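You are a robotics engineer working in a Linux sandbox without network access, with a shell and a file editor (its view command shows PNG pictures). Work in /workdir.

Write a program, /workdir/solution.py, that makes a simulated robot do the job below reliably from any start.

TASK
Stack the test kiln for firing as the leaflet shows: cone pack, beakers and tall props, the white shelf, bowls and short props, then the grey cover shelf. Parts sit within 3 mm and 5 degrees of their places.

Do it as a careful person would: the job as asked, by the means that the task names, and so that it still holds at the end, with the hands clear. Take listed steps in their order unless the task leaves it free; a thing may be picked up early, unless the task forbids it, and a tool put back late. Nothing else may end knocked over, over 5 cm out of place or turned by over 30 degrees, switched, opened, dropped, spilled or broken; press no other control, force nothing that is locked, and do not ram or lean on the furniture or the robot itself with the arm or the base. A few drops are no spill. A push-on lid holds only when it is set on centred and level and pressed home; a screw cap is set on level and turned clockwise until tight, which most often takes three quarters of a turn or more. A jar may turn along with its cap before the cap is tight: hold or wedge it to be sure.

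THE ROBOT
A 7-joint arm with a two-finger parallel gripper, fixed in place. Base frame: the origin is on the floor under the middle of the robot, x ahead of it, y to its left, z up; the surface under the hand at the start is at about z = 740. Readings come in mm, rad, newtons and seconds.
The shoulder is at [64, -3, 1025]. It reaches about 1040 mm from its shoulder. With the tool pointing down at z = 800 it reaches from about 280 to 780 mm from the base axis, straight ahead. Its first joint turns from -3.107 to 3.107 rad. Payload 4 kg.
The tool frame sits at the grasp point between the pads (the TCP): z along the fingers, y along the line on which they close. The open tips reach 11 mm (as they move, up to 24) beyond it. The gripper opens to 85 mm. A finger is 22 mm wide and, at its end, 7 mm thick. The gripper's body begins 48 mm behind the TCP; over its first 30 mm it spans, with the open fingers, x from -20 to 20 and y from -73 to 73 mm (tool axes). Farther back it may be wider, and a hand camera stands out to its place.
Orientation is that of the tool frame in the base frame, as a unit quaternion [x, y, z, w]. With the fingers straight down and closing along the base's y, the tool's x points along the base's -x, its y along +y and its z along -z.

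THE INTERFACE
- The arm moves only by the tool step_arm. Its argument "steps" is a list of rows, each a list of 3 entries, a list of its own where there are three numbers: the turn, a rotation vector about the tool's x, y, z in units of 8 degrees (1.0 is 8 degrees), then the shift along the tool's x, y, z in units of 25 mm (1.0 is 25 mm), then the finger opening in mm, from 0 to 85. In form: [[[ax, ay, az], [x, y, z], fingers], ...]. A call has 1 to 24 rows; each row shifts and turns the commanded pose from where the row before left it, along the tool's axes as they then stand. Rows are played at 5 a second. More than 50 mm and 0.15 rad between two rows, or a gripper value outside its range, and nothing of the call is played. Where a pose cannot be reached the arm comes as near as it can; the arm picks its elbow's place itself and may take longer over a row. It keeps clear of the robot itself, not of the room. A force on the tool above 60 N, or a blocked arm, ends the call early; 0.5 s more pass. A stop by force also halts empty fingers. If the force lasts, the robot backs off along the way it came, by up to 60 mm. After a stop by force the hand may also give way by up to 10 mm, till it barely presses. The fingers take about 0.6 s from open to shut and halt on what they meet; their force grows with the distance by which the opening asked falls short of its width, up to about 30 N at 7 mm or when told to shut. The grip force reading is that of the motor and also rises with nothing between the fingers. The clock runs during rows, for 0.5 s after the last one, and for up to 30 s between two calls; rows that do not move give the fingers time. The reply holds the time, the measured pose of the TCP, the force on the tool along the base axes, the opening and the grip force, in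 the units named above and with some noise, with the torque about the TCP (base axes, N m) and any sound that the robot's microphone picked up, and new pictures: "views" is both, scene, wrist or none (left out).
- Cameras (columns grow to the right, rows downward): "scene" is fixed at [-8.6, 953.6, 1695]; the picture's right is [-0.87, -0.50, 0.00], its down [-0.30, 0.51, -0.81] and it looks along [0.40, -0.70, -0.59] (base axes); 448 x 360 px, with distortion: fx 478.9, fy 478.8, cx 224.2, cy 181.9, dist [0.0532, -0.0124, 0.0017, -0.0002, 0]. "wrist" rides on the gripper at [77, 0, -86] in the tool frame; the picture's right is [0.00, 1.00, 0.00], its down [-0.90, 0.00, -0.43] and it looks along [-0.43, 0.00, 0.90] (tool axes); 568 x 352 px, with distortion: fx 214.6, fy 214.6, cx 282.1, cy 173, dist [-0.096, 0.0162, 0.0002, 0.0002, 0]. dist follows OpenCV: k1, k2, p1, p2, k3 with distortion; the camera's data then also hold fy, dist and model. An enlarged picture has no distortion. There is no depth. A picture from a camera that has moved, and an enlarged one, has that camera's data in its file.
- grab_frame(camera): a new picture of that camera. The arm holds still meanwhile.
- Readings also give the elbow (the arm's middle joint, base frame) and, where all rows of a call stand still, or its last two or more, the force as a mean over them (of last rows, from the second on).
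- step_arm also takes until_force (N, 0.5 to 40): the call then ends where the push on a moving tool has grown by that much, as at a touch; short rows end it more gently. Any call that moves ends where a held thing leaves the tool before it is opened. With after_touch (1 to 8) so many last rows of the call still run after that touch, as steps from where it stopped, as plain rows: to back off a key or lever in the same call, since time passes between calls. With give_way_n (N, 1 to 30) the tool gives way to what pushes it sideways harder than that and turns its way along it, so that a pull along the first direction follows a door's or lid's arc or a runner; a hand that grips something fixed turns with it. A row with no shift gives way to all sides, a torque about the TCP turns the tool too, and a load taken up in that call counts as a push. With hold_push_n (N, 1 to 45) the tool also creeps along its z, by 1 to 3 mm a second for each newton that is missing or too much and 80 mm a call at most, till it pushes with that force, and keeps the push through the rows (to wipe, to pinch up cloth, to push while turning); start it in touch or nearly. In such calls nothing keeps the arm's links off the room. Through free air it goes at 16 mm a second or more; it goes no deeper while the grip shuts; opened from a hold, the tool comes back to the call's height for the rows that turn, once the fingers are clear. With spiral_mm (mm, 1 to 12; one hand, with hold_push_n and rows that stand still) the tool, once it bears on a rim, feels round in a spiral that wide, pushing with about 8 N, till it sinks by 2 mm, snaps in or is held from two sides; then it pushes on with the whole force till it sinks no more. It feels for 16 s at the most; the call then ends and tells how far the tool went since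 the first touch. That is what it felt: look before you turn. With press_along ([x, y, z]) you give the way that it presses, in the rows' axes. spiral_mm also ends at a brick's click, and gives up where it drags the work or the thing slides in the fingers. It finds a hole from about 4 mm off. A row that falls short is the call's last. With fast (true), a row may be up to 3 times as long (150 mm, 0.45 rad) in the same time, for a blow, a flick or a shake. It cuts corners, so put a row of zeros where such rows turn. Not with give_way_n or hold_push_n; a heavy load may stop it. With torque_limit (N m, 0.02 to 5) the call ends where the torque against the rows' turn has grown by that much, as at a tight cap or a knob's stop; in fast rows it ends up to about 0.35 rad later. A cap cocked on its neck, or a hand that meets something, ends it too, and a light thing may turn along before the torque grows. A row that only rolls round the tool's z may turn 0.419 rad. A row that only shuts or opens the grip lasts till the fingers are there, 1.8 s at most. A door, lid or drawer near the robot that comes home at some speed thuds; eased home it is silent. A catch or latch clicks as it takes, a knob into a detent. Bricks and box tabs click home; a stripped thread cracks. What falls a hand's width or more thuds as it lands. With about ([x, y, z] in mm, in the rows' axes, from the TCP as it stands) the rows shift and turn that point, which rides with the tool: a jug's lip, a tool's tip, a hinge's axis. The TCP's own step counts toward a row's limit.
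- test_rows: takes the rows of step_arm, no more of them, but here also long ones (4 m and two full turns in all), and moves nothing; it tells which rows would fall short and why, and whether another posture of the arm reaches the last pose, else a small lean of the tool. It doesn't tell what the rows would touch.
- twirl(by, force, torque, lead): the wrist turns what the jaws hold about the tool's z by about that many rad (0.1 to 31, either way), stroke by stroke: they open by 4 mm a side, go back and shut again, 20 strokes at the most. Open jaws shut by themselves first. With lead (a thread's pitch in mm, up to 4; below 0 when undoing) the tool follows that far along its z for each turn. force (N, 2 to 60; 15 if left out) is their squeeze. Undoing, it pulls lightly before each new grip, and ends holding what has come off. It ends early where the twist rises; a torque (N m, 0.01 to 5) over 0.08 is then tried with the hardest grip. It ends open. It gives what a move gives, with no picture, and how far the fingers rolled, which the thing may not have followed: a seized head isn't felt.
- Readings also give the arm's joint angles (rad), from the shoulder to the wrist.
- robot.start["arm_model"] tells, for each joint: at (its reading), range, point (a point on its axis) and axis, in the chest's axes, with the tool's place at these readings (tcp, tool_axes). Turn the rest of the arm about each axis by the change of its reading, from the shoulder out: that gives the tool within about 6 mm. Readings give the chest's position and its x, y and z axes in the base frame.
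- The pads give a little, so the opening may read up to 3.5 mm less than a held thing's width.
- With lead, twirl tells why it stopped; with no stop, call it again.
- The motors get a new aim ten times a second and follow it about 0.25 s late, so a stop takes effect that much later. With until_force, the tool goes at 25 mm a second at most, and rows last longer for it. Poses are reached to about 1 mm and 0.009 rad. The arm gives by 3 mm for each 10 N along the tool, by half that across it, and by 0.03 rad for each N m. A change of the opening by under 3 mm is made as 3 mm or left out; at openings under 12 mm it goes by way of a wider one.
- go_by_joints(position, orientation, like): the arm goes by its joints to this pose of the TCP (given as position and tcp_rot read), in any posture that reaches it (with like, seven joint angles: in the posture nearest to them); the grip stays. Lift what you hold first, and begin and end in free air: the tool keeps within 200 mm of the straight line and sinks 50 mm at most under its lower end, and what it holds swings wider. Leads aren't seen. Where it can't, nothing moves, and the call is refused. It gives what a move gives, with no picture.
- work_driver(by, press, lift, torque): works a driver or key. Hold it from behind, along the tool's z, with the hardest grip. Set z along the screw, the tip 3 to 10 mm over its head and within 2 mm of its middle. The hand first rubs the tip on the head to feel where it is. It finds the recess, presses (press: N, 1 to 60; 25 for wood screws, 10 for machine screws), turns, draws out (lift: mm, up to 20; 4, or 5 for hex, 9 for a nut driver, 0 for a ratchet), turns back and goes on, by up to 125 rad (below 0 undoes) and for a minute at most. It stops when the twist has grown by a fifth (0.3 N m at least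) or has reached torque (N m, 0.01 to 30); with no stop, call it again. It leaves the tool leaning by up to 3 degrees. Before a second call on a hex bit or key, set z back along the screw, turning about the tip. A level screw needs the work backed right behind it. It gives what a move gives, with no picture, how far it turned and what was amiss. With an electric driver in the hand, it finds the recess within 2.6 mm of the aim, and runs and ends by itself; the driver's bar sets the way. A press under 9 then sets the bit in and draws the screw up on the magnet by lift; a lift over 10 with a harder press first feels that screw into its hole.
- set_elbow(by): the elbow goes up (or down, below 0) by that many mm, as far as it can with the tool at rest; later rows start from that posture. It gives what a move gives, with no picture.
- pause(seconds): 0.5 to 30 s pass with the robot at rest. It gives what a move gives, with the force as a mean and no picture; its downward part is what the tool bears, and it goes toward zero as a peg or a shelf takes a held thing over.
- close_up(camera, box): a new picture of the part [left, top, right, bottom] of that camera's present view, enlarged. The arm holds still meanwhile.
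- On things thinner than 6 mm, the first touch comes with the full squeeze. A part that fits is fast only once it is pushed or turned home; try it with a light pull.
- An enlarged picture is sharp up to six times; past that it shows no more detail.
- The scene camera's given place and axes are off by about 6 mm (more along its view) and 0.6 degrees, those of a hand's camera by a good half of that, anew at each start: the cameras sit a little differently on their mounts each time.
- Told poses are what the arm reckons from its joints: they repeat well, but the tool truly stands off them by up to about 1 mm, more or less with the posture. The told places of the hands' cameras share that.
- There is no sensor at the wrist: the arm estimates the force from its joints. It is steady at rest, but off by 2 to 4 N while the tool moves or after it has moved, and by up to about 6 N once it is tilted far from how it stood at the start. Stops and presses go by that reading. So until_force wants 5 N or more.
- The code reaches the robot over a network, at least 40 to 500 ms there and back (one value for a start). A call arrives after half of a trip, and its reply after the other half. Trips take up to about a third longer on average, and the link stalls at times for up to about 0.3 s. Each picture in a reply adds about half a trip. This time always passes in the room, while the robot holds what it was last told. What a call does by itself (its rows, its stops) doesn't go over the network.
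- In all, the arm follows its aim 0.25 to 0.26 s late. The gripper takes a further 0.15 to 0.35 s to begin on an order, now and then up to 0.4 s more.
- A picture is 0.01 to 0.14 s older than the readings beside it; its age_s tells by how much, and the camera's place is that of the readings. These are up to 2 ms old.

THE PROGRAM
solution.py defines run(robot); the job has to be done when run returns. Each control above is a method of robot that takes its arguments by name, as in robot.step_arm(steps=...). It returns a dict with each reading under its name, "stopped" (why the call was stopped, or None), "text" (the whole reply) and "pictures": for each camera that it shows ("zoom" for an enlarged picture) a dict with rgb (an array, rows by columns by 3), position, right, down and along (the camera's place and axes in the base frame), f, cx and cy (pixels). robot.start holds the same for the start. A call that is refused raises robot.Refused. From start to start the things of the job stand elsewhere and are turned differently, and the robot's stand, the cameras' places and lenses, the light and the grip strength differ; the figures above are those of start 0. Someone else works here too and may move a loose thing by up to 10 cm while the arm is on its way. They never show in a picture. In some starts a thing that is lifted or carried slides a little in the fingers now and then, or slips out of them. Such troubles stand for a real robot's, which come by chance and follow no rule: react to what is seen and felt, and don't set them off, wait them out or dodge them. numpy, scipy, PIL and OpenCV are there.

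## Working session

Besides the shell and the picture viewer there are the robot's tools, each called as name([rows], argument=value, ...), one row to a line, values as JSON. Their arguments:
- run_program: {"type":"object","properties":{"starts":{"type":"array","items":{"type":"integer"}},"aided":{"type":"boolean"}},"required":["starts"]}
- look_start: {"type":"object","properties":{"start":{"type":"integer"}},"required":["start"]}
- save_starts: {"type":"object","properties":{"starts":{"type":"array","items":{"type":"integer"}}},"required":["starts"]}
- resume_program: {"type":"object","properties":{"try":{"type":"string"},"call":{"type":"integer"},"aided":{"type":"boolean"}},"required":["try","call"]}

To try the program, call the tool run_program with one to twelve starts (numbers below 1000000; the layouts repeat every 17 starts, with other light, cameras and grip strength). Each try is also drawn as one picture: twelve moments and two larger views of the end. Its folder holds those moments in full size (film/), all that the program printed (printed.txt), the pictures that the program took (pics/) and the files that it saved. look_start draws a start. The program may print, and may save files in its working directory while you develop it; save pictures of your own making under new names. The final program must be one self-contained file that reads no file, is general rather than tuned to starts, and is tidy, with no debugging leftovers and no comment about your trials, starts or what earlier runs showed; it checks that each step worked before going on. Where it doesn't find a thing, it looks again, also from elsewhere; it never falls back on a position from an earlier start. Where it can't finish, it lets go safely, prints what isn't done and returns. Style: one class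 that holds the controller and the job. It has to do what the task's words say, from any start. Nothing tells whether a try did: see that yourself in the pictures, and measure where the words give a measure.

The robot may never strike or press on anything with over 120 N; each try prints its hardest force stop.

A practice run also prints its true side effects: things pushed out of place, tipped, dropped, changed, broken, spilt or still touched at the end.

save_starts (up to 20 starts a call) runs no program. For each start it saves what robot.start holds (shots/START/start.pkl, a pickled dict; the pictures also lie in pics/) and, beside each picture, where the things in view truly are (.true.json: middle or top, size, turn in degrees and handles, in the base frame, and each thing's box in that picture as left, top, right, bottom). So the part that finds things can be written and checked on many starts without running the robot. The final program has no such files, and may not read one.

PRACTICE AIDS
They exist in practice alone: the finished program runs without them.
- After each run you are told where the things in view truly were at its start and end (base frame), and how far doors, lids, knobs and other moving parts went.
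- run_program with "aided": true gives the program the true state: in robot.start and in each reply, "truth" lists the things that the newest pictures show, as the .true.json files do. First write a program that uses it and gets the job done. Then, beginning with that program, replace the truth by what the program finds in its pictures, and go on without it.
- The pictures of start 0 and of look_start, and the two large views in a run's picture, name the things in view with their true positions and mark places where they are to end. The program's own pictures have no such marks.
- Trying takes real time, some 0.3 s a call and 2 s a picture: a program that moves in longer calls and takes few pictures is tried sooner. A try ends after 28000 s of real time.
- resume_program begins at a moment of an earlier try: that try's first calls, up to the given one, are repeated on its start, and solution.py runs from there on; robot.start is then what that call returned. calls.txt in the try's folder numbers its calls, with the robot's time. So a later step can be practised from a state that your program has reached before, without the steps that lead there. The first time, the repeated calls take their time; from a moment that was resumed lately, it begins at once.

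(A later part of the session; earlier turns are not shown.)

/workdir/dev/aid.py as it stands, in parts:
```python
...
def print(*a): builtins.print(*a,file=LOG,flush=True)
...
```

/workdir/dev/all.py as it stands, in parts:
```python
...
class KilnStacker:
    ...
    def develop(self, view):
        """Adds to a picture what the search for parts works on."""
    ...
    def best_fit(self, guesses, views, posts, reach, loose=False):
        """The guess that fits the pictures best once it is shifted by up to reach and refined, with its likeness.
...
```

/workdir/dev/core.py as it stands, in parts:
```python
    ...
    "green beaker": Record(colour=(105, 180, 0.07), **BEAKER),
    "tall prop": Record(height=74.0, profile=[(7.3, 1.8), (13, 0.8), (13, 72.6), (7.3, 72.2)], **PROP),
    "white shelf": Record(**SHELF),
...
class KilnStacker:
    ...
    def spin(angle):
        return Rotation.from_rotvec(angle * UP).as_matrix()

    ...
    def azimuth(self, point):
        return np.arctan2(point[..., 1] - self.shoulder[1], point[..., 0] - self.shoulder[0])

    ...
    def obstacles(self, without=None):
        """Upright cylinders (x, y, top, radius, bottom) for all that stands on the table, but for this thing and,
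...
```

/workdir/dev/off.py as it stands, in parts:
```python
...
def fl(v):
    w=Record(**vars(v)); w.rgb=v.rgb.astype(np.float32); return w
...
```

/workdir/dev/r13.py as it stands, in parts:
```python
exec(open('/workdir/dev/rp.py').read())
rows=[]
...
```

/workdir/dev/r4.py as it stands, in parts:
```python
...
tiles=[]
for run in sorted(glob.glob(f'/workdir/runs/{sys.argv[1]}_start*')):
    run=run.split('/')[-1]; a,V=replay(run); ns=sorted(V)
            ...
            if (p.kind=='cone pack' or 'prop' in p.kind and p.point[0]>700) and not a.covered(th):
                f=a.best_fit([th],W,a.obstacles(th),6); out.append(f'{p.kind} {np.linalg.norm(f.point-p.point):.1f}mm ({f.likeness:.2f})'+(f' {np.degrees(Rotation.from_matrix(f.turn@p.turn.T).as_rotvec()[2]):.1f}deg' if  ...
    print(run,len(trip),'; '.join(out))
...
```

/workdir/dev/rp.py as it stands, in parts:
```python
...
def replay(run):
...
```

View /workdir/v/r13.png

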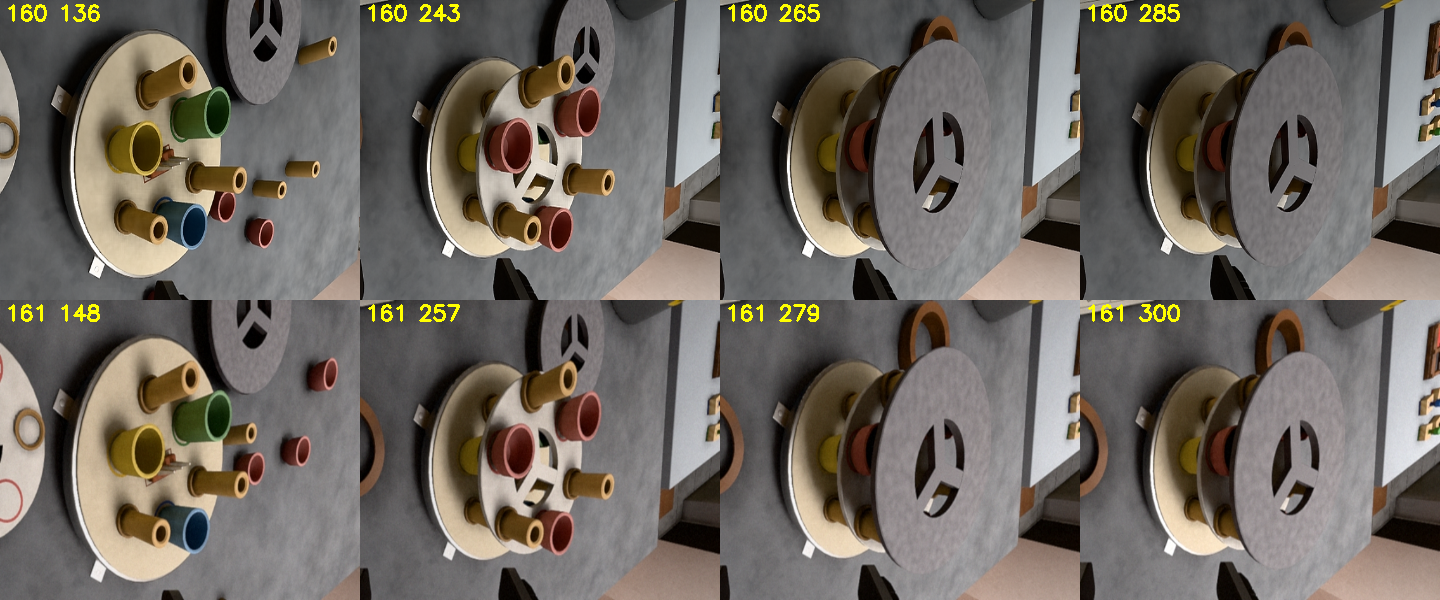

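View /workdir/v/r14.png

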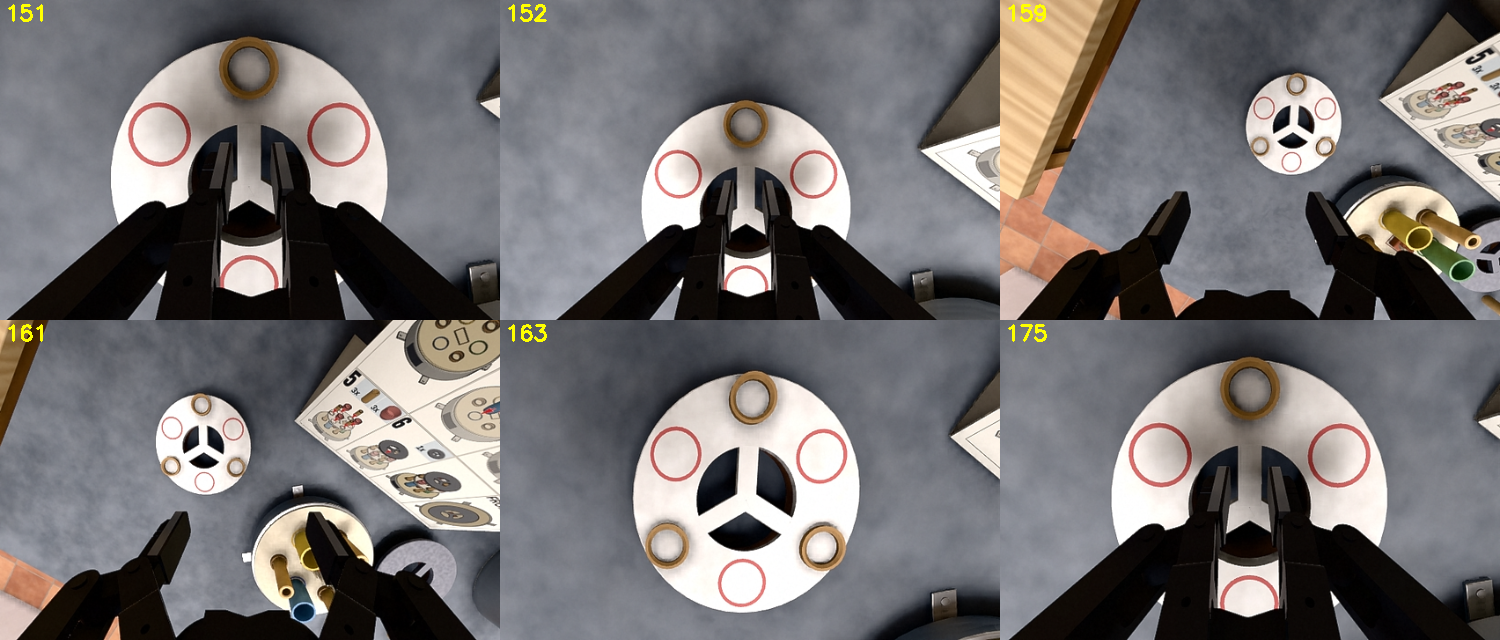

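```bash
cd /workdir && cat > solution.py <<'EOF'
def run(robot):
    print(robot.start['text'][:900])
EOF
```

```text
(no output)
```

resume_program(try="046_start152", call=154)

```text
start 152: the program ran to its end; ended at 341 s after 0 calls; force stops 1, the hardest at 60 N; side effects: kiln shelf mid is still touched; picture: runs/048_start152/film.png
truly, at the start (base frame, mm): tall kiln prop middle [578.0, -98.0, 777.0], turned -26.0 degrees; tall kiln prop middle [797.0, 106.0, 777.0], turned 52.0 degrees; tall kiln prop middle [534.0, 568.0, 777.0], turned -148.0 degrees; short kiln prop middle [656.0, -275.0, 765.0], turned 75.0 degrees; short kiln prop middle [413.0, 44.0, 765.0], turned 151.0 degrees; short kiln prop middle [577.0, -249.0, 765.0], turned -84.0 degrees; white kiln shelf middle [706.0, 449.0, 774.0], turned -56.0 degrees; grey cover shelf middle [743.0, -117.0, 771.0], turned -92.0 degrees; blue beaker middle [508.0, 445.0, 769.0], turned -50.0 degrees; small pink bowl middle [360.0, -38.0, 756.0], turned -2.0 degrees; green beaker middle [414.0, 228.0, 769.0], turned 2.0 degrees; small pink bowl middle [490.0, -97.0, 756.0], turned 139.0 degrees; yellow beaker middle [428.0, 346.0, 769.0], turned -107.0 degrees; small pink bowl middle [472.0, -202.0, 756.0], turned -107.0 degrees; cone pack middle [684.0, -377.0, 763.0], turned 71.0 degrees
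truly, at the end (base frame, mm): tall kiln prop middle [602.0, 186.0, 837.0], turned 14.0 degrees; tall kiln prop middle [603.0, 54.0, 837.0], turned 152.0 degrees; short kiln prop middle [656.0, -275.0, 765.0], turned 75.0 degrees; short kiln prop middle [413.0, 44.0, 765.0], turned 151.0 degrees; short kiln prop middle [577.0, -249.0, 765.0], turned -84.0 degrees; white kiln shelf middle [703.0, 447.0, 777.0], turned -56.0 degrees; grey cover shelf middle [743.0, -117.0, 771.0], turned -92.0 degrees; blue beaker middle [576.0, 120.0, 829.0], turned -80.0 degrees; small pink bowl middle [360.0, -38.0, 756.0], turned -2.0 degrees; small pink bowl middle [490.0, -97.0, 756.0], turned 139.0 degrees; yellow beaker middle [672.0, 175.0, 829.0], turned -126.0 degrees; cone pack middle [640.0, 121.0, 823.0], turned -90.0 degrees; shelf rest middle [705.0, 449.0, 755.0], turned -56.0 degrees; test tile middle [975.0, 600.0, 744.0], turned -85.0 degrees; test tile middle [990.0, 670.0, 744.0], turned -104.0 degrees; test tile middle [980.0, 740.0, 744.0], turned -81.0 degrees
time_s: 340.6
position: [717.9, 457.6, 790.7]
tcp_rot: [0.941, 0.289, 0.167, -0.052]
wrist_force: [0.2, 0.1, 0.1]
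wrist_torque: [0.02, -0.2, 0.0]
width: 16.0
gripper_force: 40.3
joint angles: [0.593, 1.215, -0.047, 0.651, 0.056, 0.927, -0.033]
elbow: [389.9, 216.0, 1172.1]
joints allow a turn about the tool's z of: [3.316, -3.316]
chest position: [0.2, -0.0, 1024.7]
chest axes: [[1.0, 0.0, -0.0001], [0.0, 1.0, -0.0001], [0.0001, 0.0001, 1.0]]
stops so far: 1, the hardest at 60 N
stopped in row 2: the force on the tool passed its limit at 60 N (the readings are from after the stop); the commanded pose is now the measured one
```

resume_program(try="046_start152", call=155)

```text
start 152: the program ran to its end; ended at 343 s after 0 calls; force stops 1, the hardest at 60 N; side effects: none; picture: runs/049_start152/film.png
truly, at the start (base frame, mm): tall kiln prop middle [578.0, -98.0, 777.0], turned -26.0 degrees; tall kiln prop middle [797.0, 106.0, 777.0], turned 52.0 degrees; tall kiln prop middle [534.0, 568.0, 777.0], turned -148.0 degrees; short kiln prop middle [656.0, -275.0, 765.0], turned 75.0 degrees; short kiln prop middle [413.0, 44.0, 765.0], turned 151.0 degrees; short kiln prop middle [577.0, -249.0, 765.0], turned -84.0 degrees; white kiln shelf middle [706.0, 449.0, 774.0], turned -56.0 degrees; grey cover shelf middle [743.0, -117.0, 771.0], turned -92.0 degrees; blue beaker middle [508.0, 445.0, 769.0], turned -50.0 degrees; small pink bowl middle [360.0, -38.0, 756.0], turned -2.0 degrees; green beaker middle [414.0, 228.0, 769.0], turned 2.0 degrees; small pink bowl middle [490.0, -97.0, 756.0], turned 139.0 degrees; yellow beaker middle [428.0, 346.0, 769.0], turned -107.0 degrees; small pink bowl middle [472.0, -202.0, 756.0], turned -107.0 degrees; cone pack middle [684.0, -377.0, 763.0], turned 71.0 degrees
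truly, at the end (base frame, mm): tall kiln prop middle [602.0, 186.0, 837.0], turned 14.0 degrees; tall kiln prop middle [603.0, 54.0, 837.0], turned 152.0 degrees; short kiln prop middle [656.0, -275.0, 765.0], turned 75.0 degrees; short kiln prop middle [413.0, 44.0, 765.0], turned 151.0 degrees; short kiln prop middle [577.0, -249.0, 765.0], turned -84.0 degrees; white kiln shelf middle [704.0, 448.0, 774.0], turned -56.0 degrees; grey cover shelf middle [743.0, -117.0, 771.0], turned -92.0 degrees; blue beaker middle [576.0, 120.0, 829.0], turned -80.0 degrees; small pink bowl middle [360.0, -38.0, 756.0], turned -2.0 degrees; small pink bowl middle [490.0, -97.0, 756.0], turned 139.0 degrees; yellow beaker middle [672.0, 175.0, 829.0], turned -126.0 degrees; cone pack middle [640.0, 121.0, 823.0], turned -90.0 degrees; shelf rest middle [705.0, 449.0, 755.0], turned -56.0 degrees; test tile middle [975.0, 600.0, 744.0], turned -85.0 degrees; test tile middle [990.0, 670.0, 744.0], turned -104.0 degrees; test tile middle [980.0, 740.0, 744.0], turned -81.0 degrees
time_s: 342.6
position: [718.4, 457.6, 793.3]
tcp_rot: [0.941, 0.289, 0.168, -0.053]
wrist_force: [0.7, 0.7, 0.0]
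mean force: [0.53, 0.38, -1.37]
wrist_torque: [-0.26, 0.14, 0.0]
width: 23.7
gripper_force: 0.1
joint angles: [0.593, 1.211, -0.047, 0.651, 0.056, 0.927, -0.031]
elbow: [388.9, 216.0, 1173.2]
joints allow a turn about the tool's z of: [3.316, -3.316]
chest position: [0.1, -0.1, 1024.7]
chest axes: [[1.0, 0.0, 0.0], [0.0, 1.0, 0.0], [0.0, 0.0, 1.0]]
stops so far: 1, the hardest at 60 N
```

```bash
cd /workdir && cp clean_044.py solution.py
```

```text
(no output)
```

```bash
cd /workdir && cmp solution.py clean_044.py && cmp solution.py runs/046_start150/solution.py && echo same
```

```text
same
```

run_program(starts=[162,163,164,165,166,167,168,169,170,171,172,173])

```text
start 162: the program ran to its end; ended at 548 s after 332 calls; force stops 0; side effects: none; picture: runs/050_start162/film.png
truly, at the start (base frame, mm): tall kiln prop middle [705.0, 453.0, 777.0], turned 163.0 degrees; tall kiln prop middle [508.0, 357.0, 777.0], turned 43.0 degrees; tall kiln prop middle [458.0, 305.0, 777.0], turned -167.0 degrees; short kiln prop middle [478.0, 14.0, 765.0], turned 54.0 degrees; short kiln prop middle [555.0, -335.0, 765.0], turned 134.0 degrees; short kiln prop middle [443.0, -358.0, 765.0], turned -57.0 degrees; white kiln shelf middle [710.0, 254.0, 774.0], turned -108.0 degrees; grey cover shelf middle [760.0, -253.0, 771.0], turned -95.0 degrees; blue beaker middle [439.0, -82.0, 769.0], turned -65.0 degrees; small pink bowl middle [396.0, -187.0, 756.0], turned 137.0 degrees; green beaker middle [540.0, 261.0, 769.0], turned 93.0 degrees; small pink bowl middle [649.0, -452.0, 756.0], turned 173.0 degrees; yellow beaker middle [450.0, 209.0, 769.0], turned 134.0 degrees; small pink bowl middle [558.0, -168.0, 756.0], turned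 127.0 degrees; cone pack middle [619.0, -285.0, 763.0], turned 70.0 degrees
truly, at the end (base frame, mm): tall kiln prop middle [601.0, -46.0, 837.0], turned 112.0 degrees; tall kiln prop middle [602.0, 87.0, 837.0], turned 23.0 degrees; short kiln prop middle [602.0, 87.0, 908.0], turned 173.0 degrees; short kiln prop middle [602.0, -46.0, 908.0], turned -16.0 degrees; white kiln shelf middle [640.0, 20.0, 878.0], turned -90.0 degrees; grey cover shelf middle [640.0, 20.0, 934.0], turned -90.0 degrees; blue beaker middle [576.0, 21.0, 829.0], turned -55.0 degrees; small pink bowl middle [571.0, 20.0, 899.0], turned 168.0 degrees; green beaker middle [672.0, -36.0, 829.0], turned 53.0 degrees; small pink bowl middle [674.0, -39.0, 899.0], turned -128.0 degrees; yellow beaker middle [672.0, 76.0, 829.0], turned 121.0 degrees; small pink bowl middle [674.0, 80.0, 899.0], turned 117.0 degrees; cone pack middle [639.0, 20.0, 823.0], turned -90.0 degrees
The yellow beaker slipped out of the fingers.
The kiln is stacked.

start 163: the program ran to its end; ended at 460 s after 273 calls; force stops 0; side effects: none; picture: runs/050_start163/film.png
truly, at the start (base frame, mm): tall kiln prop middle [589.0, 155.0, 777.0], turned 160.0 degrees; tall kiln prop middle [792.0, -215.0, 777.0], turned 33.0 degrees; tall kiln prop middle [587.0, -96.0, 777.0], turned -35.0 degrees; short kiln prop middle [497.0, -129.0, 765.0], turned -18.0 degrees; short kiln prop middle [664.0, -679.0, 765.0], turned 83.0 degrees; short kiln prop middle [347.0, -649.0, 765.0], turned 64.0 degrees; white kiln shelf middle [746.0, 42.0, 774.0], turned -97.0 degrees; grey cover shelf middle [712.0, -513.0, 771.0], turned -71.0 degrees; blue beaker middle [560.0, 12.0, 769.0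], turned -109.0 degrees; small pink bowl middle [421.0, -360.0, 756.0], turned -101.0 degrees; green beaker middle [420.0, -64.0, 769.0], turned -59.0 degrees; small pink bowl middle [532.0, -490.0, 756.0], turned 2.0 degrees; yellow beaker middle [478.0, 74.0, 769.0], turned -66.0 degrees; small pink bowl middle [501.0, -412.0, 756.0], turned 97.0 degrees; cone pack middle [492.0, -562.0, 763.0], turned 67.0 degrees
truly, at the end (base frame, mm): tall kiln prop middle [602.0, -346.0, 837.0], turned 110.0 degrees; tall kiln prop middle [602.0, -215.0, 837.0], turned -45.0 degrees; short kiln prop middle [601.0, -214.0, 908.0], turned 93.0 degrees; short kiln prop middle [602.0, -346.0, 908.0], turned 104.0 degrees; white kiln shelf middle [640.0, -280.0, 878.0], turned -89.0 degrees; grey cover shelf middle [640.0, -280.0, 934.0], turned -90.0 degrees; blue beaker middle [576.0, -281.0, 829.0], turned -139.0 degrees; small pink bowl middle [571.0, -280.0, 899.0], turned -91.0 degrees; green beaker middle [672.0, -336.0, 829.0], turned -78.0 degrees; small pink bowl middle [675.0, -339.0, 899.0], turned 22.0 degrees; yellow beaker middle [672.0, -224.0, 829.0], turned -75.0 degrees; small pink bowl middle [674.0, -221.0, 899.0], turned 66.0 degrees; cone pack middle [639.0, -280.0, 823.0], turned -90.0 degrees
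The kiln is stacked.

start 164: the program ran to its end; ended at 505 s after 274 calls; force stops 0; side effects: none; picture: runs/050_start164/film.png
truly, at the start (base frame, mm): tall kiln prop middle [560.0, 121.0, 777.0], turned -151.0 degrees; tall kiln prop middle [405.0, 96.0, 777.0], turned -132.0 degrees; tall kiln prop middle [816.0, -91.0, 777.0], turned -46.0 degrees; short kiln prop middle [458.0, -115.0, 765.0], turned 145.0 degrees; short kiln prop middle [604.0, -417.0, 765.0], turned -55.0 degrees; short kiln prop middle [512.0, -340.0, 765.0], turned 128.0 degrees; white kiln shelf middle [744.0, 139.0, 774.0], turned -104.0 degrees; grey cover shelf middle [741.0, -429.0, 771.0], turned -96.0 degrees; blue beaker middle [570.0, 45.0, 769.0], turned -128.0 degrees; small pink bowl middle [463.0, -475.0, 756.0], turned 95.0 degrees; green beaker middle [432.0, -50.0, 769.0], turned -139.0 degrees; small pink bowl middle [455.0, -639.0, 756.0], turned -28.0 degrees; yellow beaker middle [495.0, 274.0, 769.0], turned -103.0 degrees; small pink bowl middle [622.0, -589.0, 756.0], turned 165.0 degrees; cone pack middle [398.0, -275.0, 763.0], turned -119.0 degrees
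truly, at the end (base frame, mm): tall kiln prop middle [602.0, -114.0, 837.0], turned -178.0 degrees; tall kiln prop middle [602.0, -246.0, 837.0], turned 178.0 degrees; short kiln prop middle [603.0, -246.0, 908.0], turned -46.0 degrees; short kiln prop middle [602.0, -115.0, 908.0], turned 167.0 degrees; white kiln shelf middle [641.0, -180.0, 878.0], turned -90.0 degrees; grey cover shelf middle [641.0, -180.0, 934.0], turned -90.0 degrees; blue beaker middle [575.0, -179.0, 829.0], turned -118.0 degrees; small pink bowl middle [675.0, -121.0, 899.0], turned 134.0 degrees; green beaker middle [671.0, -236.0, 829.0], turned -139.0 degrees; small pink bowl middle [675.0, -239.0, 899.0], turned 16.0 degrees; yellow beaker middle [672.0, -125.0, 829.0], turned -123.0 degrees; small pink bowl middle [571.0, -180.0, 899.0], turned -165.0 degrees; cone pack middle [640.0, -181.0, 823.0], turned -90.0 degrees
The kiln is stacked.

start 165: the program ran to its end; ended at 489 s after 279 calls; force stops 0; side effects: none; picture: runs/050_start165/film.png
truly, at the start (base frame, mm): tall kiln prop middle [459.0, -88.0, 777.0], turned 136.0 degrees; tall kiln prop middle [513.0, 156.0, 777.0], turned 95.0 degrees; tall kiln prop middle [519.0, 329.0, 777.0], turned 83.0 degrees; short kiln prop middle [793.0, 33.0, 765.0], turned 10.0 degrees; short kiln prop middle [619.0, -272.0, 765.0], turned -27.0 degrees; short kiln prop middle [527.0, -226.0, 765.0], turned -30.0 degrees; white kiln shelf middle [757.0, 315.0, 774.0], turned -89.0 degrees; grey cover shelf middle [765.0, -245.0, 771.0], turned -90.0 degrees; blue beaker middle [394.0, -85.0, 769.0], turned -134.0 degrees; small pink bowl middle [619.0, -450.0, 756.0], turned -82.0 degrees; green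 beaker middle [437.0, 156.0, 769.0], turned 5.0 degrees; small pink bowl middle [580.0, -155.0, 756.0], turned -143.0 degrees; yellow beaker middle [471.0, 43.0, 769.0], turned -40.0 degrees; small pink bowl middle [405.0, -293.0, 756.0], turned 170.0 degrees; cone pack middle [595.0, -322.0, 763.0], turned -173.0 degrees
truly, at the end (base frame, mm): tall kiln prop middle [602.0, 85.0, 837.0], turned 166.0 degrees; tall kiln prop middle [602.0, -45.0, 837.0], turned 32.0 degrees; short kiln prop middle [603.0, -46.0, 908.0], turned 9.0 degrees; short kiln prop middle [602.0, 86.0, 908.0], turned 4.0 degrees; white kiln shelf middle [640.0, 20.0, 878.0], turned -90.0 degrees; grey cover shelf middle [641.0, 21.0, 934.0], turned -90.0 degrees; blue beaker middle [575.0, 20.0, 829.0], turned -124.0 degrees; small pink bowl middle [674.0, -39.0, 899.0], turned -41.0 degrees; green beaker middle [672.0, -36.0, 829.0], turned -25.0 degrees; small pink bowl middle [674.0, 80.0, 899.0], turned -64.0 degrees; yellow beaker middle [672.0, 76.0, 829.0], turned -40.0 degrees; small pink bowl middle [571.0, 20.0, 899.0], turned -149.0 degrees; cone pack middle [640.0, 20.0, 823.0], turned -90.0 degrees
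The kiln is stacked.

start 166: the program ran to its end; ended at 488 s after 284 calls; force stops 0; side effects: none; picture: runs/050_start166/film.png
truly, at the start (base frame, mm): tall kiln prop middle [606.0, 286.0, 777.0], turned 69.0 degrees; tall kiln prop middle [433.0, 261.0, 777.0], turned 168.0 degrees; tall kiln prop middle [604.0, 493.0, 777.0], turned -27.0 degrees; short kiln prop middle [428.0, -190.0, 765.0], turned -99.0 degrees; short kiln prop middle [790.0, 123.0, 765.0], turned 58.0 degrees; short kiln prop middle [531.0, -80.0, 765.0], turned -151.0 degrees; white kiln shelf middle [760.0, 398.0, 774.0], turned -86.0 degrees; grey cover shelf middle [741.0, -108.0, 771.0], turned -95.0 degrees; blue beaker middle [505.0, 345.0, 769.0], turned -92.0 degrees; small pink bowl middle [474.0, -65.0, 756.0], turned 0.0 degrees; green beaker middle [451.0, 61.0, 769.0], turned 97.0 degrees; small pink bowl middle [565.0, -387.0, 756.0], turned 118.0 degrees; yellow beaker middle [586.0, 347.0, 769.0], turned -168.0 degrees; small pink bowl middle [588.0, -234.0, 756.0], turned -162.0 degrees; cone pack middle [685.0, -281.0, 763.0], turned 68.0 degrees
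truly, at the end (base frame, mm): tall kiln prop middle [716.0, 121.0, 837.0], turned 1.0 degrees; tall kiln prop middle [602.0, 186.0, 837.0], turned 158.0 degrees; tall kiln prop middle [602.0, 55.0, 837.0], turned -77.0 degrees; short kiln prop middle [602.0, 54.0, 908.0], turned -60.0 degrees; short kiln prop middle [716.0, 121.0, 908.0], turned 68.0 degrees; short kiln prop middle [602.0, 185.0, 908.0], turned -121.0 degrees; white kiln shelf middle [640.0, 120.0, 878.0], turned -90.0 degrees; grey cover shelf middle [640.0, 121.0, 934.0], turned -89.0 degrees; blue beaker middle [575.0, 120.0, 829.0], turned -123.0 degrees; small pink bowl middle [675.0, 180.0, 899.0], turned 10.0 degrees; green beaker middle [672.0, 65.0, 829.0], turned 77.0 degrees; small pink bowl middle [675.0, 61.0, 899.0], turned 167.0 degrees; yellow beaker middle [671.0, 176.0, 829.0], turned 142.0 degrees; small pink bowl middle [571.0, 120.0, 899.0], turned -123.0 degrees; cone pack middle [640.0, 120.0, 823.0], turned -90.0 degrees
The kiln is stacked.

start 167: the program ran to its end; ended at 493 s after 271 calls; force stops 0; side effects: none; picture: runs/050_start167/film.png
truly, at the start (base frame, mm): tall kiln prop middle [477.0, 244.0, 777.0], turned 32.0 degrees; tall kiln prop middle [571.0, 396.0, 777.0], turned 122.0 degrees; tall kiln prop middle [758.0, 144.0, 777.0], turned -99.0 degrees; short kiln prop middle [461.0, -100.0, 765.0], turned -2.0 degrees; short kiln prop middle [810.0, -43.0, 765.0], turned 85.0 degrees; short kiln prop middle [577.0, -302.0, 765.0], turned -34.0 degrees; white kiln shelf middle [764.0, 299.0, 774.0], turned -91.0 degrees; grey cover shelf middle [765.0, -245.0, 771.0], turned -90.0 degrees; blue beaker middle [548.0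, 258.0, 769.0], turned 25.0 degrees; small pink bowl middle [504.0, -180.0, 756.0], turned 107.0 degrees; green beaker middle [513.0, 448.0, 769.0], turned 86.0 degrees; small pink bowl middle [335.0, -206.0, 756.0], turned -89.0 degrees; yellow beaker middle [471.0, 161.0, 769.0], turned 157.0 degrees; small pink bowl middle [469.0, -399.0, 756.0], turned 145.0 degrees; cone pack middle [634.0, -360.0, 763.0], turned -62.0 degrees
truly, at the end (base frame, mm): tall kiln prop middle [602.0, 87.0, 837.0], turned 20.0 degrees; tall kiln prop middle [601.0, -45.0, 837.0], turned 69.0 degrees; short kiln prop middle [602.0, 87.0, 908.0], turned 18.0 degrees; short kiln prop middle [601.0, -45.0, 908.0], turned -1.0 degrees; white kiln shelf middle [639.0, 20.0, 878.0], turned -90.0 degrees; grey cover shelf middle [640.0, 21.0, 934.0], turned -90.0 degrees; blue beaker middle [576.0, 20.0, 829.0], turned -1.0 degrees; small pink bowl middle [674.0, 79.0, 899.0], turned 127.0 degrees; green beaker middle [671.0, -35.0, 829.0], turned 63.0 degrees; small pink bowl middle [570.0, 21.0, 899.0], turned -44.0 degrees; yellow beaker middle [672.0, 76.0, 829.0], turned 127.0 degrees; small pink bowl middle [672.0, -40.0, 899.0], turned -168.0 degrees; cone pack middle [639.0, 21.0, 823.0], turned -90.0 degrees
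The kiln is stacked.

start 168: the program ran to its end; ended at 501 s after 284 calls; force stops 0; side effects: none; picture: runs/050_start168/film.png
truly, at the start (base frame, mm): tall kiln prop middle [463.0, 215.0, 777.0], turned 2.0 degrees; tall kiln prop middle [412.0, -100.0, 777.0], turned -61.0 degrees; tall kiln prop middle [333.0, 27.0, 777.0], turned 148.0 degrees; short kiln prop middle [584.0, -338.0, 765.0], turned 102.0 degrees; short kiln prop middle [592.0, -393.0, 765.0], turned -160.0 degrees; short kiln prop middle [570.0, -488.0, 765.0], turned 44.0 degrees; white kiln shelf middle [765.0, 85.0, 774.0], turned -90.0 degrees; grey cover shelf middle [758.0, -396.0, 771.0], turned -95.0 degrees; blue beaker middle [599.0, 4.0, 769.0], turned -31.0 degrees; small pink bowl middle [794.0, -140.0, 756.0], turned -2.0 degrees; green beaker middle [561.0, 105.0, 769.0], turned -44.0 degrees; small pink bowl middle [461.0, -248.0, 756.0], turned -47.0 degrees; yellow beaker middle [643.0, 265.0, 769.0], turned -68.0 degrees; small pink bowl middle [618.0, -581.0, 756.0], turned -163.0 degrees; cone pack middle [337.0, -429.0, 763.0], turned 173.0 degrees
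truly, at the end (base frame, mm): tall kiln prop middle [601.0, -245.0, 837.0], turned -58.0 degrees; short kiln prop middle [602.0, -115.0, 908.0], turned -130.0 degrees; short kiln prop middle [601.0, -246.0, 908.0], turned 64.0 degrees; white kiln shelf middle [640.0, -180.0, 878.0], turned -90.0 degrees; grey cover shelf middle [640.0, -180.0, 934.0], turned -90.0 degrees; blue beaker middle [575.0, -180.0, 829.0], turned -26.0 degrees; small pink bowl middle [572.0, -180.0, 899.0], turned 16.0 degrees; green beaker middle [672.0, -235.0, 829.0], turned -75.0 degrees; small pink bowl middle [674.0, -121.0, 899.0], turned -37.0 degrees; yellow beaker middle [672.0, -124.0, 829.0], turned -79.0 degrees; small pink bowl middle [674.0, -240.0, 899.0], turned -132.0 degrees; cone pack middle [641.0, -180.0, 823.0], turned -90.0 degrees
The kiln is stacked.

start 169: the program ran to its end; ended at 580 s after 287 calls; force stops 0; side effects: none; picture: runs/050_start169/film.png
truly, at the start (base frame, mm): tall kiln prop middle [578.0, -98.0, 777.0], turned -26.0 degrees; tall kiln prop middle [797.0, 106.0, 777.0], turned 52.0 degrees; tall kiln prop middle [534.0, 568.0, 777.0], turned -148.0 degrees; short kiln prop middle [656.0, -275.0, 765.0], turned 75.0 degrees; short kiln prop middle [413.0, 44.0, 765.0], turned 151.0 degrees; short kiln prop middle [577.0, -249.0, 765.0], turned -84.0 degrees; white kiln shelf middle [706.0, 449.0, 774.0], turned -56.0 degrees; grey cover shelf middle [743.0, -117.0, 771.0], turned -92.0 degrees; blue beaker middle [508.0, 445.0, 769.0], turned -50.0 degrees; small pink bowl middle [360.0, -38.0, 756.0], turned -2.0 degrees; green beaker middle [414.0, 228.0, 769.0], turned 2.0 degrees; small pink bowl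 middle [490.0, -97.0, 756.0], turned 139.0 degrees; yellow beaker middle [428.0, 346.0, 769.0], turned -107.0 degrees; small pink bowl middle [472.0, -202.0, 756.0], turned -107.0 degrees; cone pack middle [684.0, -377.0, 763.0], turned 71.0 degrees
truly, at the end (base frame, mm): tall kiln prop middle [602.0, 186.0, 837.0], turned 4.0 degrees; tall kiln prop middle [715.0, 120.0, 837.0], turned 52.0 degrees; tall kiln prop middle [602.0, 55.0, 837.0], turned 152.0 degrees; short kiln prop middle [600.0, 55.0, 908.0], turned 108.0 degrees; short kiln prop middle [715.0, 120.0, 908.0], turned 151.0 degrees; short kiln prop middle [601.0, 187.0, 908.0], turned -29.0 degrees; white kiln shelf middle [639.0, 121.0, 878.0], turned -90.0 degrees; grey cover shelf middle [639.0, 121.0, 934.0], turned -90.0 degrees; blue beaker middle [576.0, 120.0, 829.0], turned -80.0 degrees; small pink bowl middle [571.0, 122.0, 899.0], turned 19.0 degrees; green beaker middle [672.0, 65.0, 829.0], turned -39.0 degrees; small pink bowl middle [674.0, 180.0, 899.0], turned 148.0 degrees; yellow beaker middle [671.0, 176.0, 829.0], turned -126.0 degrees; small pink bowl middle [673.0, 61.0, 899.0], turned -77.0 degrees
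Looking again for the bowl.
The kiln is stacked.

start 170: the program ran to its end; ended at 740 s after 347 calls; force stops 0; side effects: none; picture: runs/050_start170/film.png
truly, at the start (base frame, mm): tall kiln prop middle [477.0, 63.0, 777.0], turned -116.0 degrees; tall kiln prop middle [389.0, 96.0, 777.0], turned 32.0 degrees; tall kiln prop middle [556.0, 294.0, 777.0], turned 29.0 degrees; short kiln prop middle [460.0, -246.0, 765.0], turned 52.0 degrees; short kiln prop middle [565.0, -323.0, 765.0], turned 157.0 degrees; short kiln prop middle [795.0, -143.0, 765.0], turned -11.0 degrees; white kiln shelf middle [761.0, 224.0, 774.0], turned -95.0 degrees; grey cover shelf middle [765.0, -345.0, 771.0], turned -90.0 degrees; blue beaker middle [380.0, 188.0, 769.0], turned -5.0 degrees; small pink bowl middle [534.0, -239.0, 756.0], turned 86.0 degrees; green beaker middle [436.0, -103.0, 769.0], turned 58.0 degrees; small pink bowl middle [417.0, -435.0, 756.0], turned 83.0 degrees; yellow beaker middle [617.0, 171.0, 769.0], turned 167.0 degrees; small pink bowl middle [535.0, -467.0, 756.0], turned -162.0 degrees; cone pack middle [381.0, -277.0, 763.0], turned 100.0 degrees; shelf rest middle [761.0, 224.0, 755.0], turned -95.0 degrees
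truly, at the end (base frame, mm): tall kiln prop middle [602.0, -146.0, 837.0], turned -22.0 degrees; short kiln prop middle [602.0, -14.0, 908.0], turned -173.0 degrees; short kiln prop middle [602.0, -146.0, 908.0], turned -4.0 degrees; white kiln shelf middle [640.0, -80.0, 878.0], turned -90.0 degrees; grey cover shelf middle [640.0, -79.0, 934.0], turned -90.0 degrees; blue beaker middle [576.0, -80.0, 829.0], turned -54.0 degrees; small pink bowl middle [674.0, -20.0, 899.0], turned 65.0 degrees; green beaker middle [671.0, -136.0, 829.0], turned 110.0 degrees; small pink bowl middle [674.0, -140.0, 899.0], turned 134.0 degrees; yellow beaker middle [672.0, -24.0, 829.0], turned 156.0 degrees; small pink bowl middle [572.0, -80.0, 899.0], turned -121.0 degrees
Looking again for the green beaker.
The kiln is stacked.

start 171: the program ran to its end; ended at 512 s after 269 calls; force stops 0; side effects: none; picture: runs/050_start171/film.png
truly, at the start (base frame, mm): tall kiln prop middle [844.0, 91.0, 777.0], turned 141.0 degrees; tall kiln prop middle [473.0, 334.0, 777.0], turned -158.0 degrees; tall kiln prop middle [601.0, 428.0, 777.0], turned 78.0 degrees; short kiln prop middle [496.0, -208.0, 765.0], turned -71.0 degrees; short kiln prop middle [652.0, -382.0, 765.0], turned -148.0 degrees; short kiln prop middle [438.0, 18.0, 765.0], turned -92.0 degrees; white kiln shelf middle [740.0, 281.0, 774.0], turned -79.0 degrees; grey cover shelf middle [763.0, -194.0, 771.0], turned -88.0 degrees; blue beaker middle [577.0, 275.0, 769.0], turned 113.0 degrees; small pink bowl middle [625.0, -134.0, 756.0], turned -98.0 degrees; green beaker middle [485.0, 123.0, 769.0], turned -20.0 degrees; small pink bowl middle [541.0, -146.0, 756.0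], turned 3.0 degrees; yellow beaker middle [461.0, 408.0, 769.0], turned 109.0 degrees; small pink bowl middle [574.0, -349.0, 756.0], turned 83.0 degrees; cone pack middle [495.0, -263.0, 763.0], turned 19.0 degrees; shelf rest middle [740.0, 281.0, 755.0], turned -79.0 degrees
truly, at the end (base frame, mm): tall kiln prop middle [602.0, 135.0, 837.0], turned -178.0 degrees; tall kiln prop middle [603.0, 4.0, 837.0], turned 27.0 degrees; short kiln prop middle [602.0, 135.0, 908.0], turned -29.0 degrees; short kiln prop middle [602.0, 4.0, 908.0], turned -87.0 degrees; white kiln shelf middle [641.0, 69.0, 878.0], turned -90.0 degrees; grey cover shelf middle [640.0, 68.0, 934.0], turned -91.0 degrees; blue beaker middle [576.0, 70.0, 829.0], turned 92.0 degrees; small pink bowl middle [675.0, 129.0, 899.0], turned -58.0 degrees; green beaker middle [672.0, 14.0, 829.0], turned -20.0 degrees; small pink bowl middle [571.0, 70.0, 899.0], turned 2.0 degrees; yellow beaker middle [673.0, 126.0, 829.0], turned 69.0 degrees; small pink bowl middle [675.0, 10.0, 899.0], turned 122.0 degrees
The kiln is stacked.

start 172: the program ran to its end; ended at 500 s after 271 calls; force stops 0; side effects: none; picture: runs/050_start172/film.png
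truly, at the start (base frame, mm): tall kiln prop middle [410.0, 295.0, 777.0], turned 157.0 degrees; tall kiln prop middle [496.0, 389.0, 777.0], turned 127.0 degrees; tall kiln prop middle [604.0, 366.0, 777.0], turned 179.0 degrees; short kiln prop middle [521.0, -34.0, 765.0], turned 110.0 degrees; short kiln prop middle [629.0, -165.0, 765.0], turned 142.0 degrees; short kiln prop middle [632.0, -304.0, 765.0], turned 162.0 degrees; white kiln shelf middle [756.0, 390.0, 774.0], turned -89.0 degrees; grey cover shelf middle [765.0, -145.0, 771.0], turned -90.0 degrees; blue beaker middle [485.0, 275.0, 769.0], turned 139.0 degrees; small pink bowl middle [805.0, 36.0, 756.0], turned -106.0 degrees; green beaker middle [598.0, 269.0, 769.0], turned -25.0 degrees; small pink bowl middle [466.0, 186.0, 756.0], turned 29.0 degrees; yellow beaker middle [363.0, 470.0, 769.0], turned 163.0 degrees; small pink bowl middle [588.0, -235.0, 756.0], turned -150.0 degrees; cone pack middle [359.0, -113.0, 763.0], turned -81.0 degrees
truly, at the end (base frame, mm): tall kiln prop middle [602.0, 185.0, 837.0], turned 146.0 degrees; tall kiln prop middle [602.0, 54.0, 837.0], turned 86.0 degrees; tall kiln prop middle [716.0, 121.0, 837.0], turned 147.0 degrees; short kiln prop middle [715.0, 120.0, 908.0], turned 119.0 degrees; short kiln prop middle [602.0, 186.0, 908.0], turned 172.0 degrees; short kiln prop middle [601.0, 54.0, 908.0], turned -169.0 degrees; white kiln shelf middle [640.0, 120.0, 878.0], turned -90.0 degrees; grey cover shelf middle [640.0, 120.0, 934.0], turned -90.0 degrees; blue beaker middle [576.0, 121.0, 829.0], turned 119.0 degrees; small pink bowl middle [674.0, 179.0, 899.0], turned -107.0 degrees; green beaker middle [671.0, 65.0, 829.0], turned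 -131.0 degrees; small pink bowl middle [571.0, 120.0, 899.0], turned 28.0 degrees; yellow beaker middle [672.0, 176.0, 829.0], turned 127.0 degrees; small pink bowl middle [674.0, 60.0, 899.0], turned -138.0 degrees
The kiln is stacked.

start 173: the program ran to its end; ended at 465 s after 272 calls; force stops 0; side effects: none; picture: runs/050_start173/film.png
truly, at the start (base frame, mm): tall kiln prop middle [802.0, -115.0, 777.0], turned 72.0 degrees; tall kiln prop middle [471.0, 150.0, 777.0], turned 129.0 degrees; tall kiln prop middle [526.0, 66.0, 777.0], turned 77.0 degrees; short kiln prop middle [433.0, -459.0, 765.0], turned -39.0 degrees; short kiln prop middle [602.0, -361.0, 765.0], turned 70.0 degrees; short kiln prop middle [414.0, -402.0, 765.0], turned -175.0 degrees; white kiln shelf middle [749.0, 35.0, 774.0], turned -97.0 degrees; grey cover shelf middle [744.0, -432.0, 771.0], turned -88.0 degrees; blue beaker middle [431.0, -140.0, 769.0], turned 69.0 degrees; small pink bowl middle [538.0, -374.0, 756.0], turned 103.0 degrees; green beaker middle [510.0, 253.0, 769.0], turned 120.0 degrees; small pink bowl middle [402.0, -260.0, 756.0], turned -92.0 degrees; yellow beaker middle [505.0, -12.0, 769.0], turned 124.0 degrees; small pink bowl middle [499.0, -468.0, 756.0], turned 117.0 degrees; cone pack middle [596.0, -647.0, 763.0], turned 169.0 degrees
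truly, at the end (base frame, mm): tall kiln prop middle [601.0, -246.0, 837.0], turned 79.0 degrees; short kiln prop middle [601.0, -245.0, 908.0], turned -10.0 degrees; short kiln prop middle [602.0, -114.0, 908.0], turned -135.0 degrees; white kiln shelf middle [640.0, -180.0, 878.0], turned -90.0 degrees; grey cover shelf middle [640.0, -180.0, 934.0], turned -90.0 degrees; blue beaker middle [575.0, -180.0, 829.0], turned 70.0 degrees; small pink bowl middle [673.0, -120.0, 899.0], turned 125.0 degrees; green beaker middle [671.0, -236.0, 829.0], turned 70.0 degrees; small pink bowl middle [571.0, -180.0, 899.0], turned -72.0 degrees; yellow beaker middle [671.0, -124.0, 829.0], turned 115.0 degrees; small pink bowl middle [674.0, -240.0, 899.0], turned 124.0 degrees; cone pack middle [639.0, -180.0, 823.0], turned -90.0 degrees
The kiln is stacked.
```

save_starts(starts=[162,163,164,165,166,167,168,169,170,171,172,173])

```text
shots/162: start.pkl, pics/000_scene.true.json, pics/000_wrist.true.json
shots/163: start.pkl, pics/000_scene.true.json, pics/000_wrist.true.json
shots/164: start.pkl, pics/000_scene.true.json, pics/000_wrist.true.json
shots/165: start.pkl, pics/000_scene.true.json, pics/000_wrist.true.json
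shots/166: start.pkl, pics/000_scene.true.json, pics/000_wrist.true.json
shots/167: start.pkl, pics/000_scene.true.json, pics/000_wrist.true.json
shots/168: start.pkl, pics/000_scene.true.json, pics/000_wrist.true.json
shots/169: start.pkl, pics/000_scene.true.json, pics/000_wrist.true.json
shots/170: start.pkl, pics/000_scene.true.json, pics/000_wrist.true.json
shots/171: start.pkl, pics/000_scene.true.json, pics/000_wrist.true.json
shots/172: start.pkl, pics/000_scene.true.json, pics/000_wrist.true.json
shots/173: start.pkl, pics/000_scene.true.json, pics/000_wrist.true.json
```

```bash
cd /workdir && cat > dev/r15.py <<'EOF'
exec(open('/workdir/dev/rp.py').read())
tiles=[]
for run in sorted(glob.glob(f'/workdir/runs/{sys.argv[1]}_start*')):
    run=run.split('/')[-1]; a,V=replay(run); ns=sorted(V)
    off=lambda n:(V[n].eye-a.kiln.point)@a.spin(a.azimuth(a.kiln.point))
    trip=[ns[k:k+3] for k in range(8,len(ns)-2) if off(ns[k])[1]>170 and off(ns[k+1])[0]<-130 and abs(off(ns[k+1])[1])<40 and off(ns[k+2])[1]<-170 and min(off(n)[2] for n in ns[k:k+3])>270]
    best={}
    for t in trip:
        W=[a.develop(fl(V[n])) for n in t]
        for places,kinds in ((a.places[:7],('cone pack','tall prop')),(a.places[:14],('short prop',))):
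            a.things=[Record(kind=p.kind,point=p.point,turn=p.turn) for p in places]
            for i,(th,p) in enumerate(zip(a.things,places)):
                if p.kind in kinds:
                    f=a.best_fit([th],W,a.obstacles(th),6)
                    if f.likeness>.68: best[i]=f'{p.kind.split()[0]} {np.linalg.norm(f.point-p.point):.1f}'+(f' {np.degrees(Rotation.from_matrix(f.turn@p.turn.T).as_rotvec()[2]):.1f}deg' if i==0 else '')
    print(run,len(trip),'; '.join(best[i] for i in sorted(best)))
    im=cv2.resize(V[ns[-1]].rgb[...,::-1],(330,280)); cv2.putText(im,run[9:],(5,20),0,.7,(0,255,255),2); tiles.append(im)
cv2.imwrite('/workdir/v/r15.png',np.vstack([np.hstack(tiles[i:i+4]) for i in (0,4,8)]))
EOF
python3 dev/r15.py 050
cmp solution.py runs/050_start173/solution.py && echo "final == tested"; grep -c '^class ' solution.py; grep -n -i 'open(\|DEV\|truth\|pickle\|start [0-9]\|trial\|self.note' solution.py; awk 'length>120' solution.py | wc -l; tail -4 solution.py; grep -n '#' solution.py | cut -c1-140
```

```text
050_start162 3 cone 0.0 0.2deg; tall 0.4; tall 0.6; tall 0.8; short 0.6; short 0.7; short 0.4
050_start163 3 cone 1.0 -0.9deg; tall 0.5; tall 0.9; tall 0.7; short 0.8; short 1.4; short 0.7
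050_start164 3 cone 1.4 -0.2deg; tall 0.4; tall 0.7; tall 0.9; short 0.4; short 1.0; short 0.6
050_start165 3 cone 0.7 0.2deg; tall 0.3; tall 0.9; tall 0.5; short 0.2; short 0.6; short 0.4
050_start166 3 cone 0.3 0.4deg; tall 0.9; tall 0.2; tall 0.3; short 0.2; short 0.7; short 0.6
050_start167 3 cone 0.7 -0.3deg; tall 0.7; tall 1.0; tall 1.1; short 1.6; short 1.1; short 1.2
050_start168 3 cone 1.2 -0.3deg; tall 0.9; tall 0.5; tall 0.3; short 1.1; short 0.8; short 1.1
050_start169 3 cone 0.7 0.2deg; tall 0.7; tall 0.3; tall 0.6; short 1.4; short 1.7; short 1.6
050_start170 3 cone 1.0 0.2deg; tall 1.0; tall 0.5; tall 0.5; short 1.0; short 0.8; short 0.8
050_start171 3 cone 0.3 0.1deg; tall 1.1; tall 0.9; tall 0.6; short 1.2; short 0.4; short 0.4
050_start172 3 cone 0.4 -0.4deg; tall 0.7; tall 0.8; tall 0.2; short 0.7; short 0.1; short 0.8
050_start173 3 cone 1.0 -0.2deg; tall 0.3; tall 0.5; tall 0.8; short 1.5; short 0.6; short 0.9
final == tested
1
422:        return self.develop(Record(rgb=picture["rgb"].astype(np.float32), eye=np.array(picture["position"]), axes=axes,
649:    def develop(self, view):
0


def run(robot):
    KilnStacker(robot).run()
26:# Upright cylinders (x, y, top, radius) in the kiln's frame: its body, collars and feet, its hood and the hood's handle.
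33:# A profile is a list of (radius, height); a fallen part lies on one of its stretches.
34:# A colour is a range of hue in degrees and a least saturation.
54:# Grips on the two ends of a lying part: how far beside and beyond its axis the fingertips are, the grip's cost and how
55:# much wider the fingers open. Those beside the axis serve close to a wall.
57:# Where a held part is aimed, from its place.
59:# Rounds of camera places over the table, in the kiln's frame: (x, y) and the height.
102:    # ---- geometry ----
149:    # ---- what the arm reaches and what the hand would touch ----
270:    # ---- moving ----
394:    # ---- the hand camera ----
489:    # ---- the kiln ----
591:    # ---- the parts' shapes ----
642:    # ---- seeing the parts ----
971:    # ---- keeping track of the parts ----
1106:    # ---- grips ----
1246:    # ---- moving one part ----
1390:    # ---- the job ----
```

View /workdir/v/r15.png

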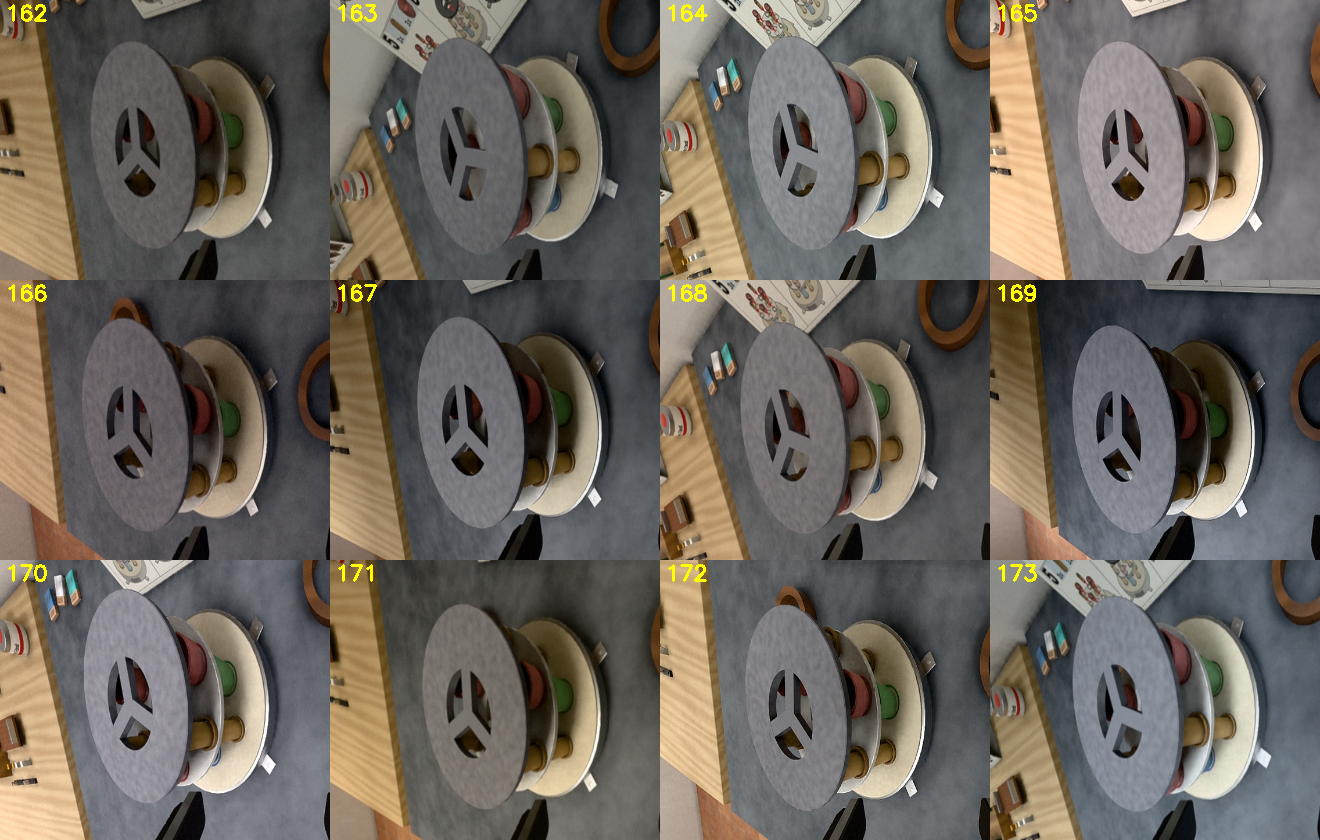

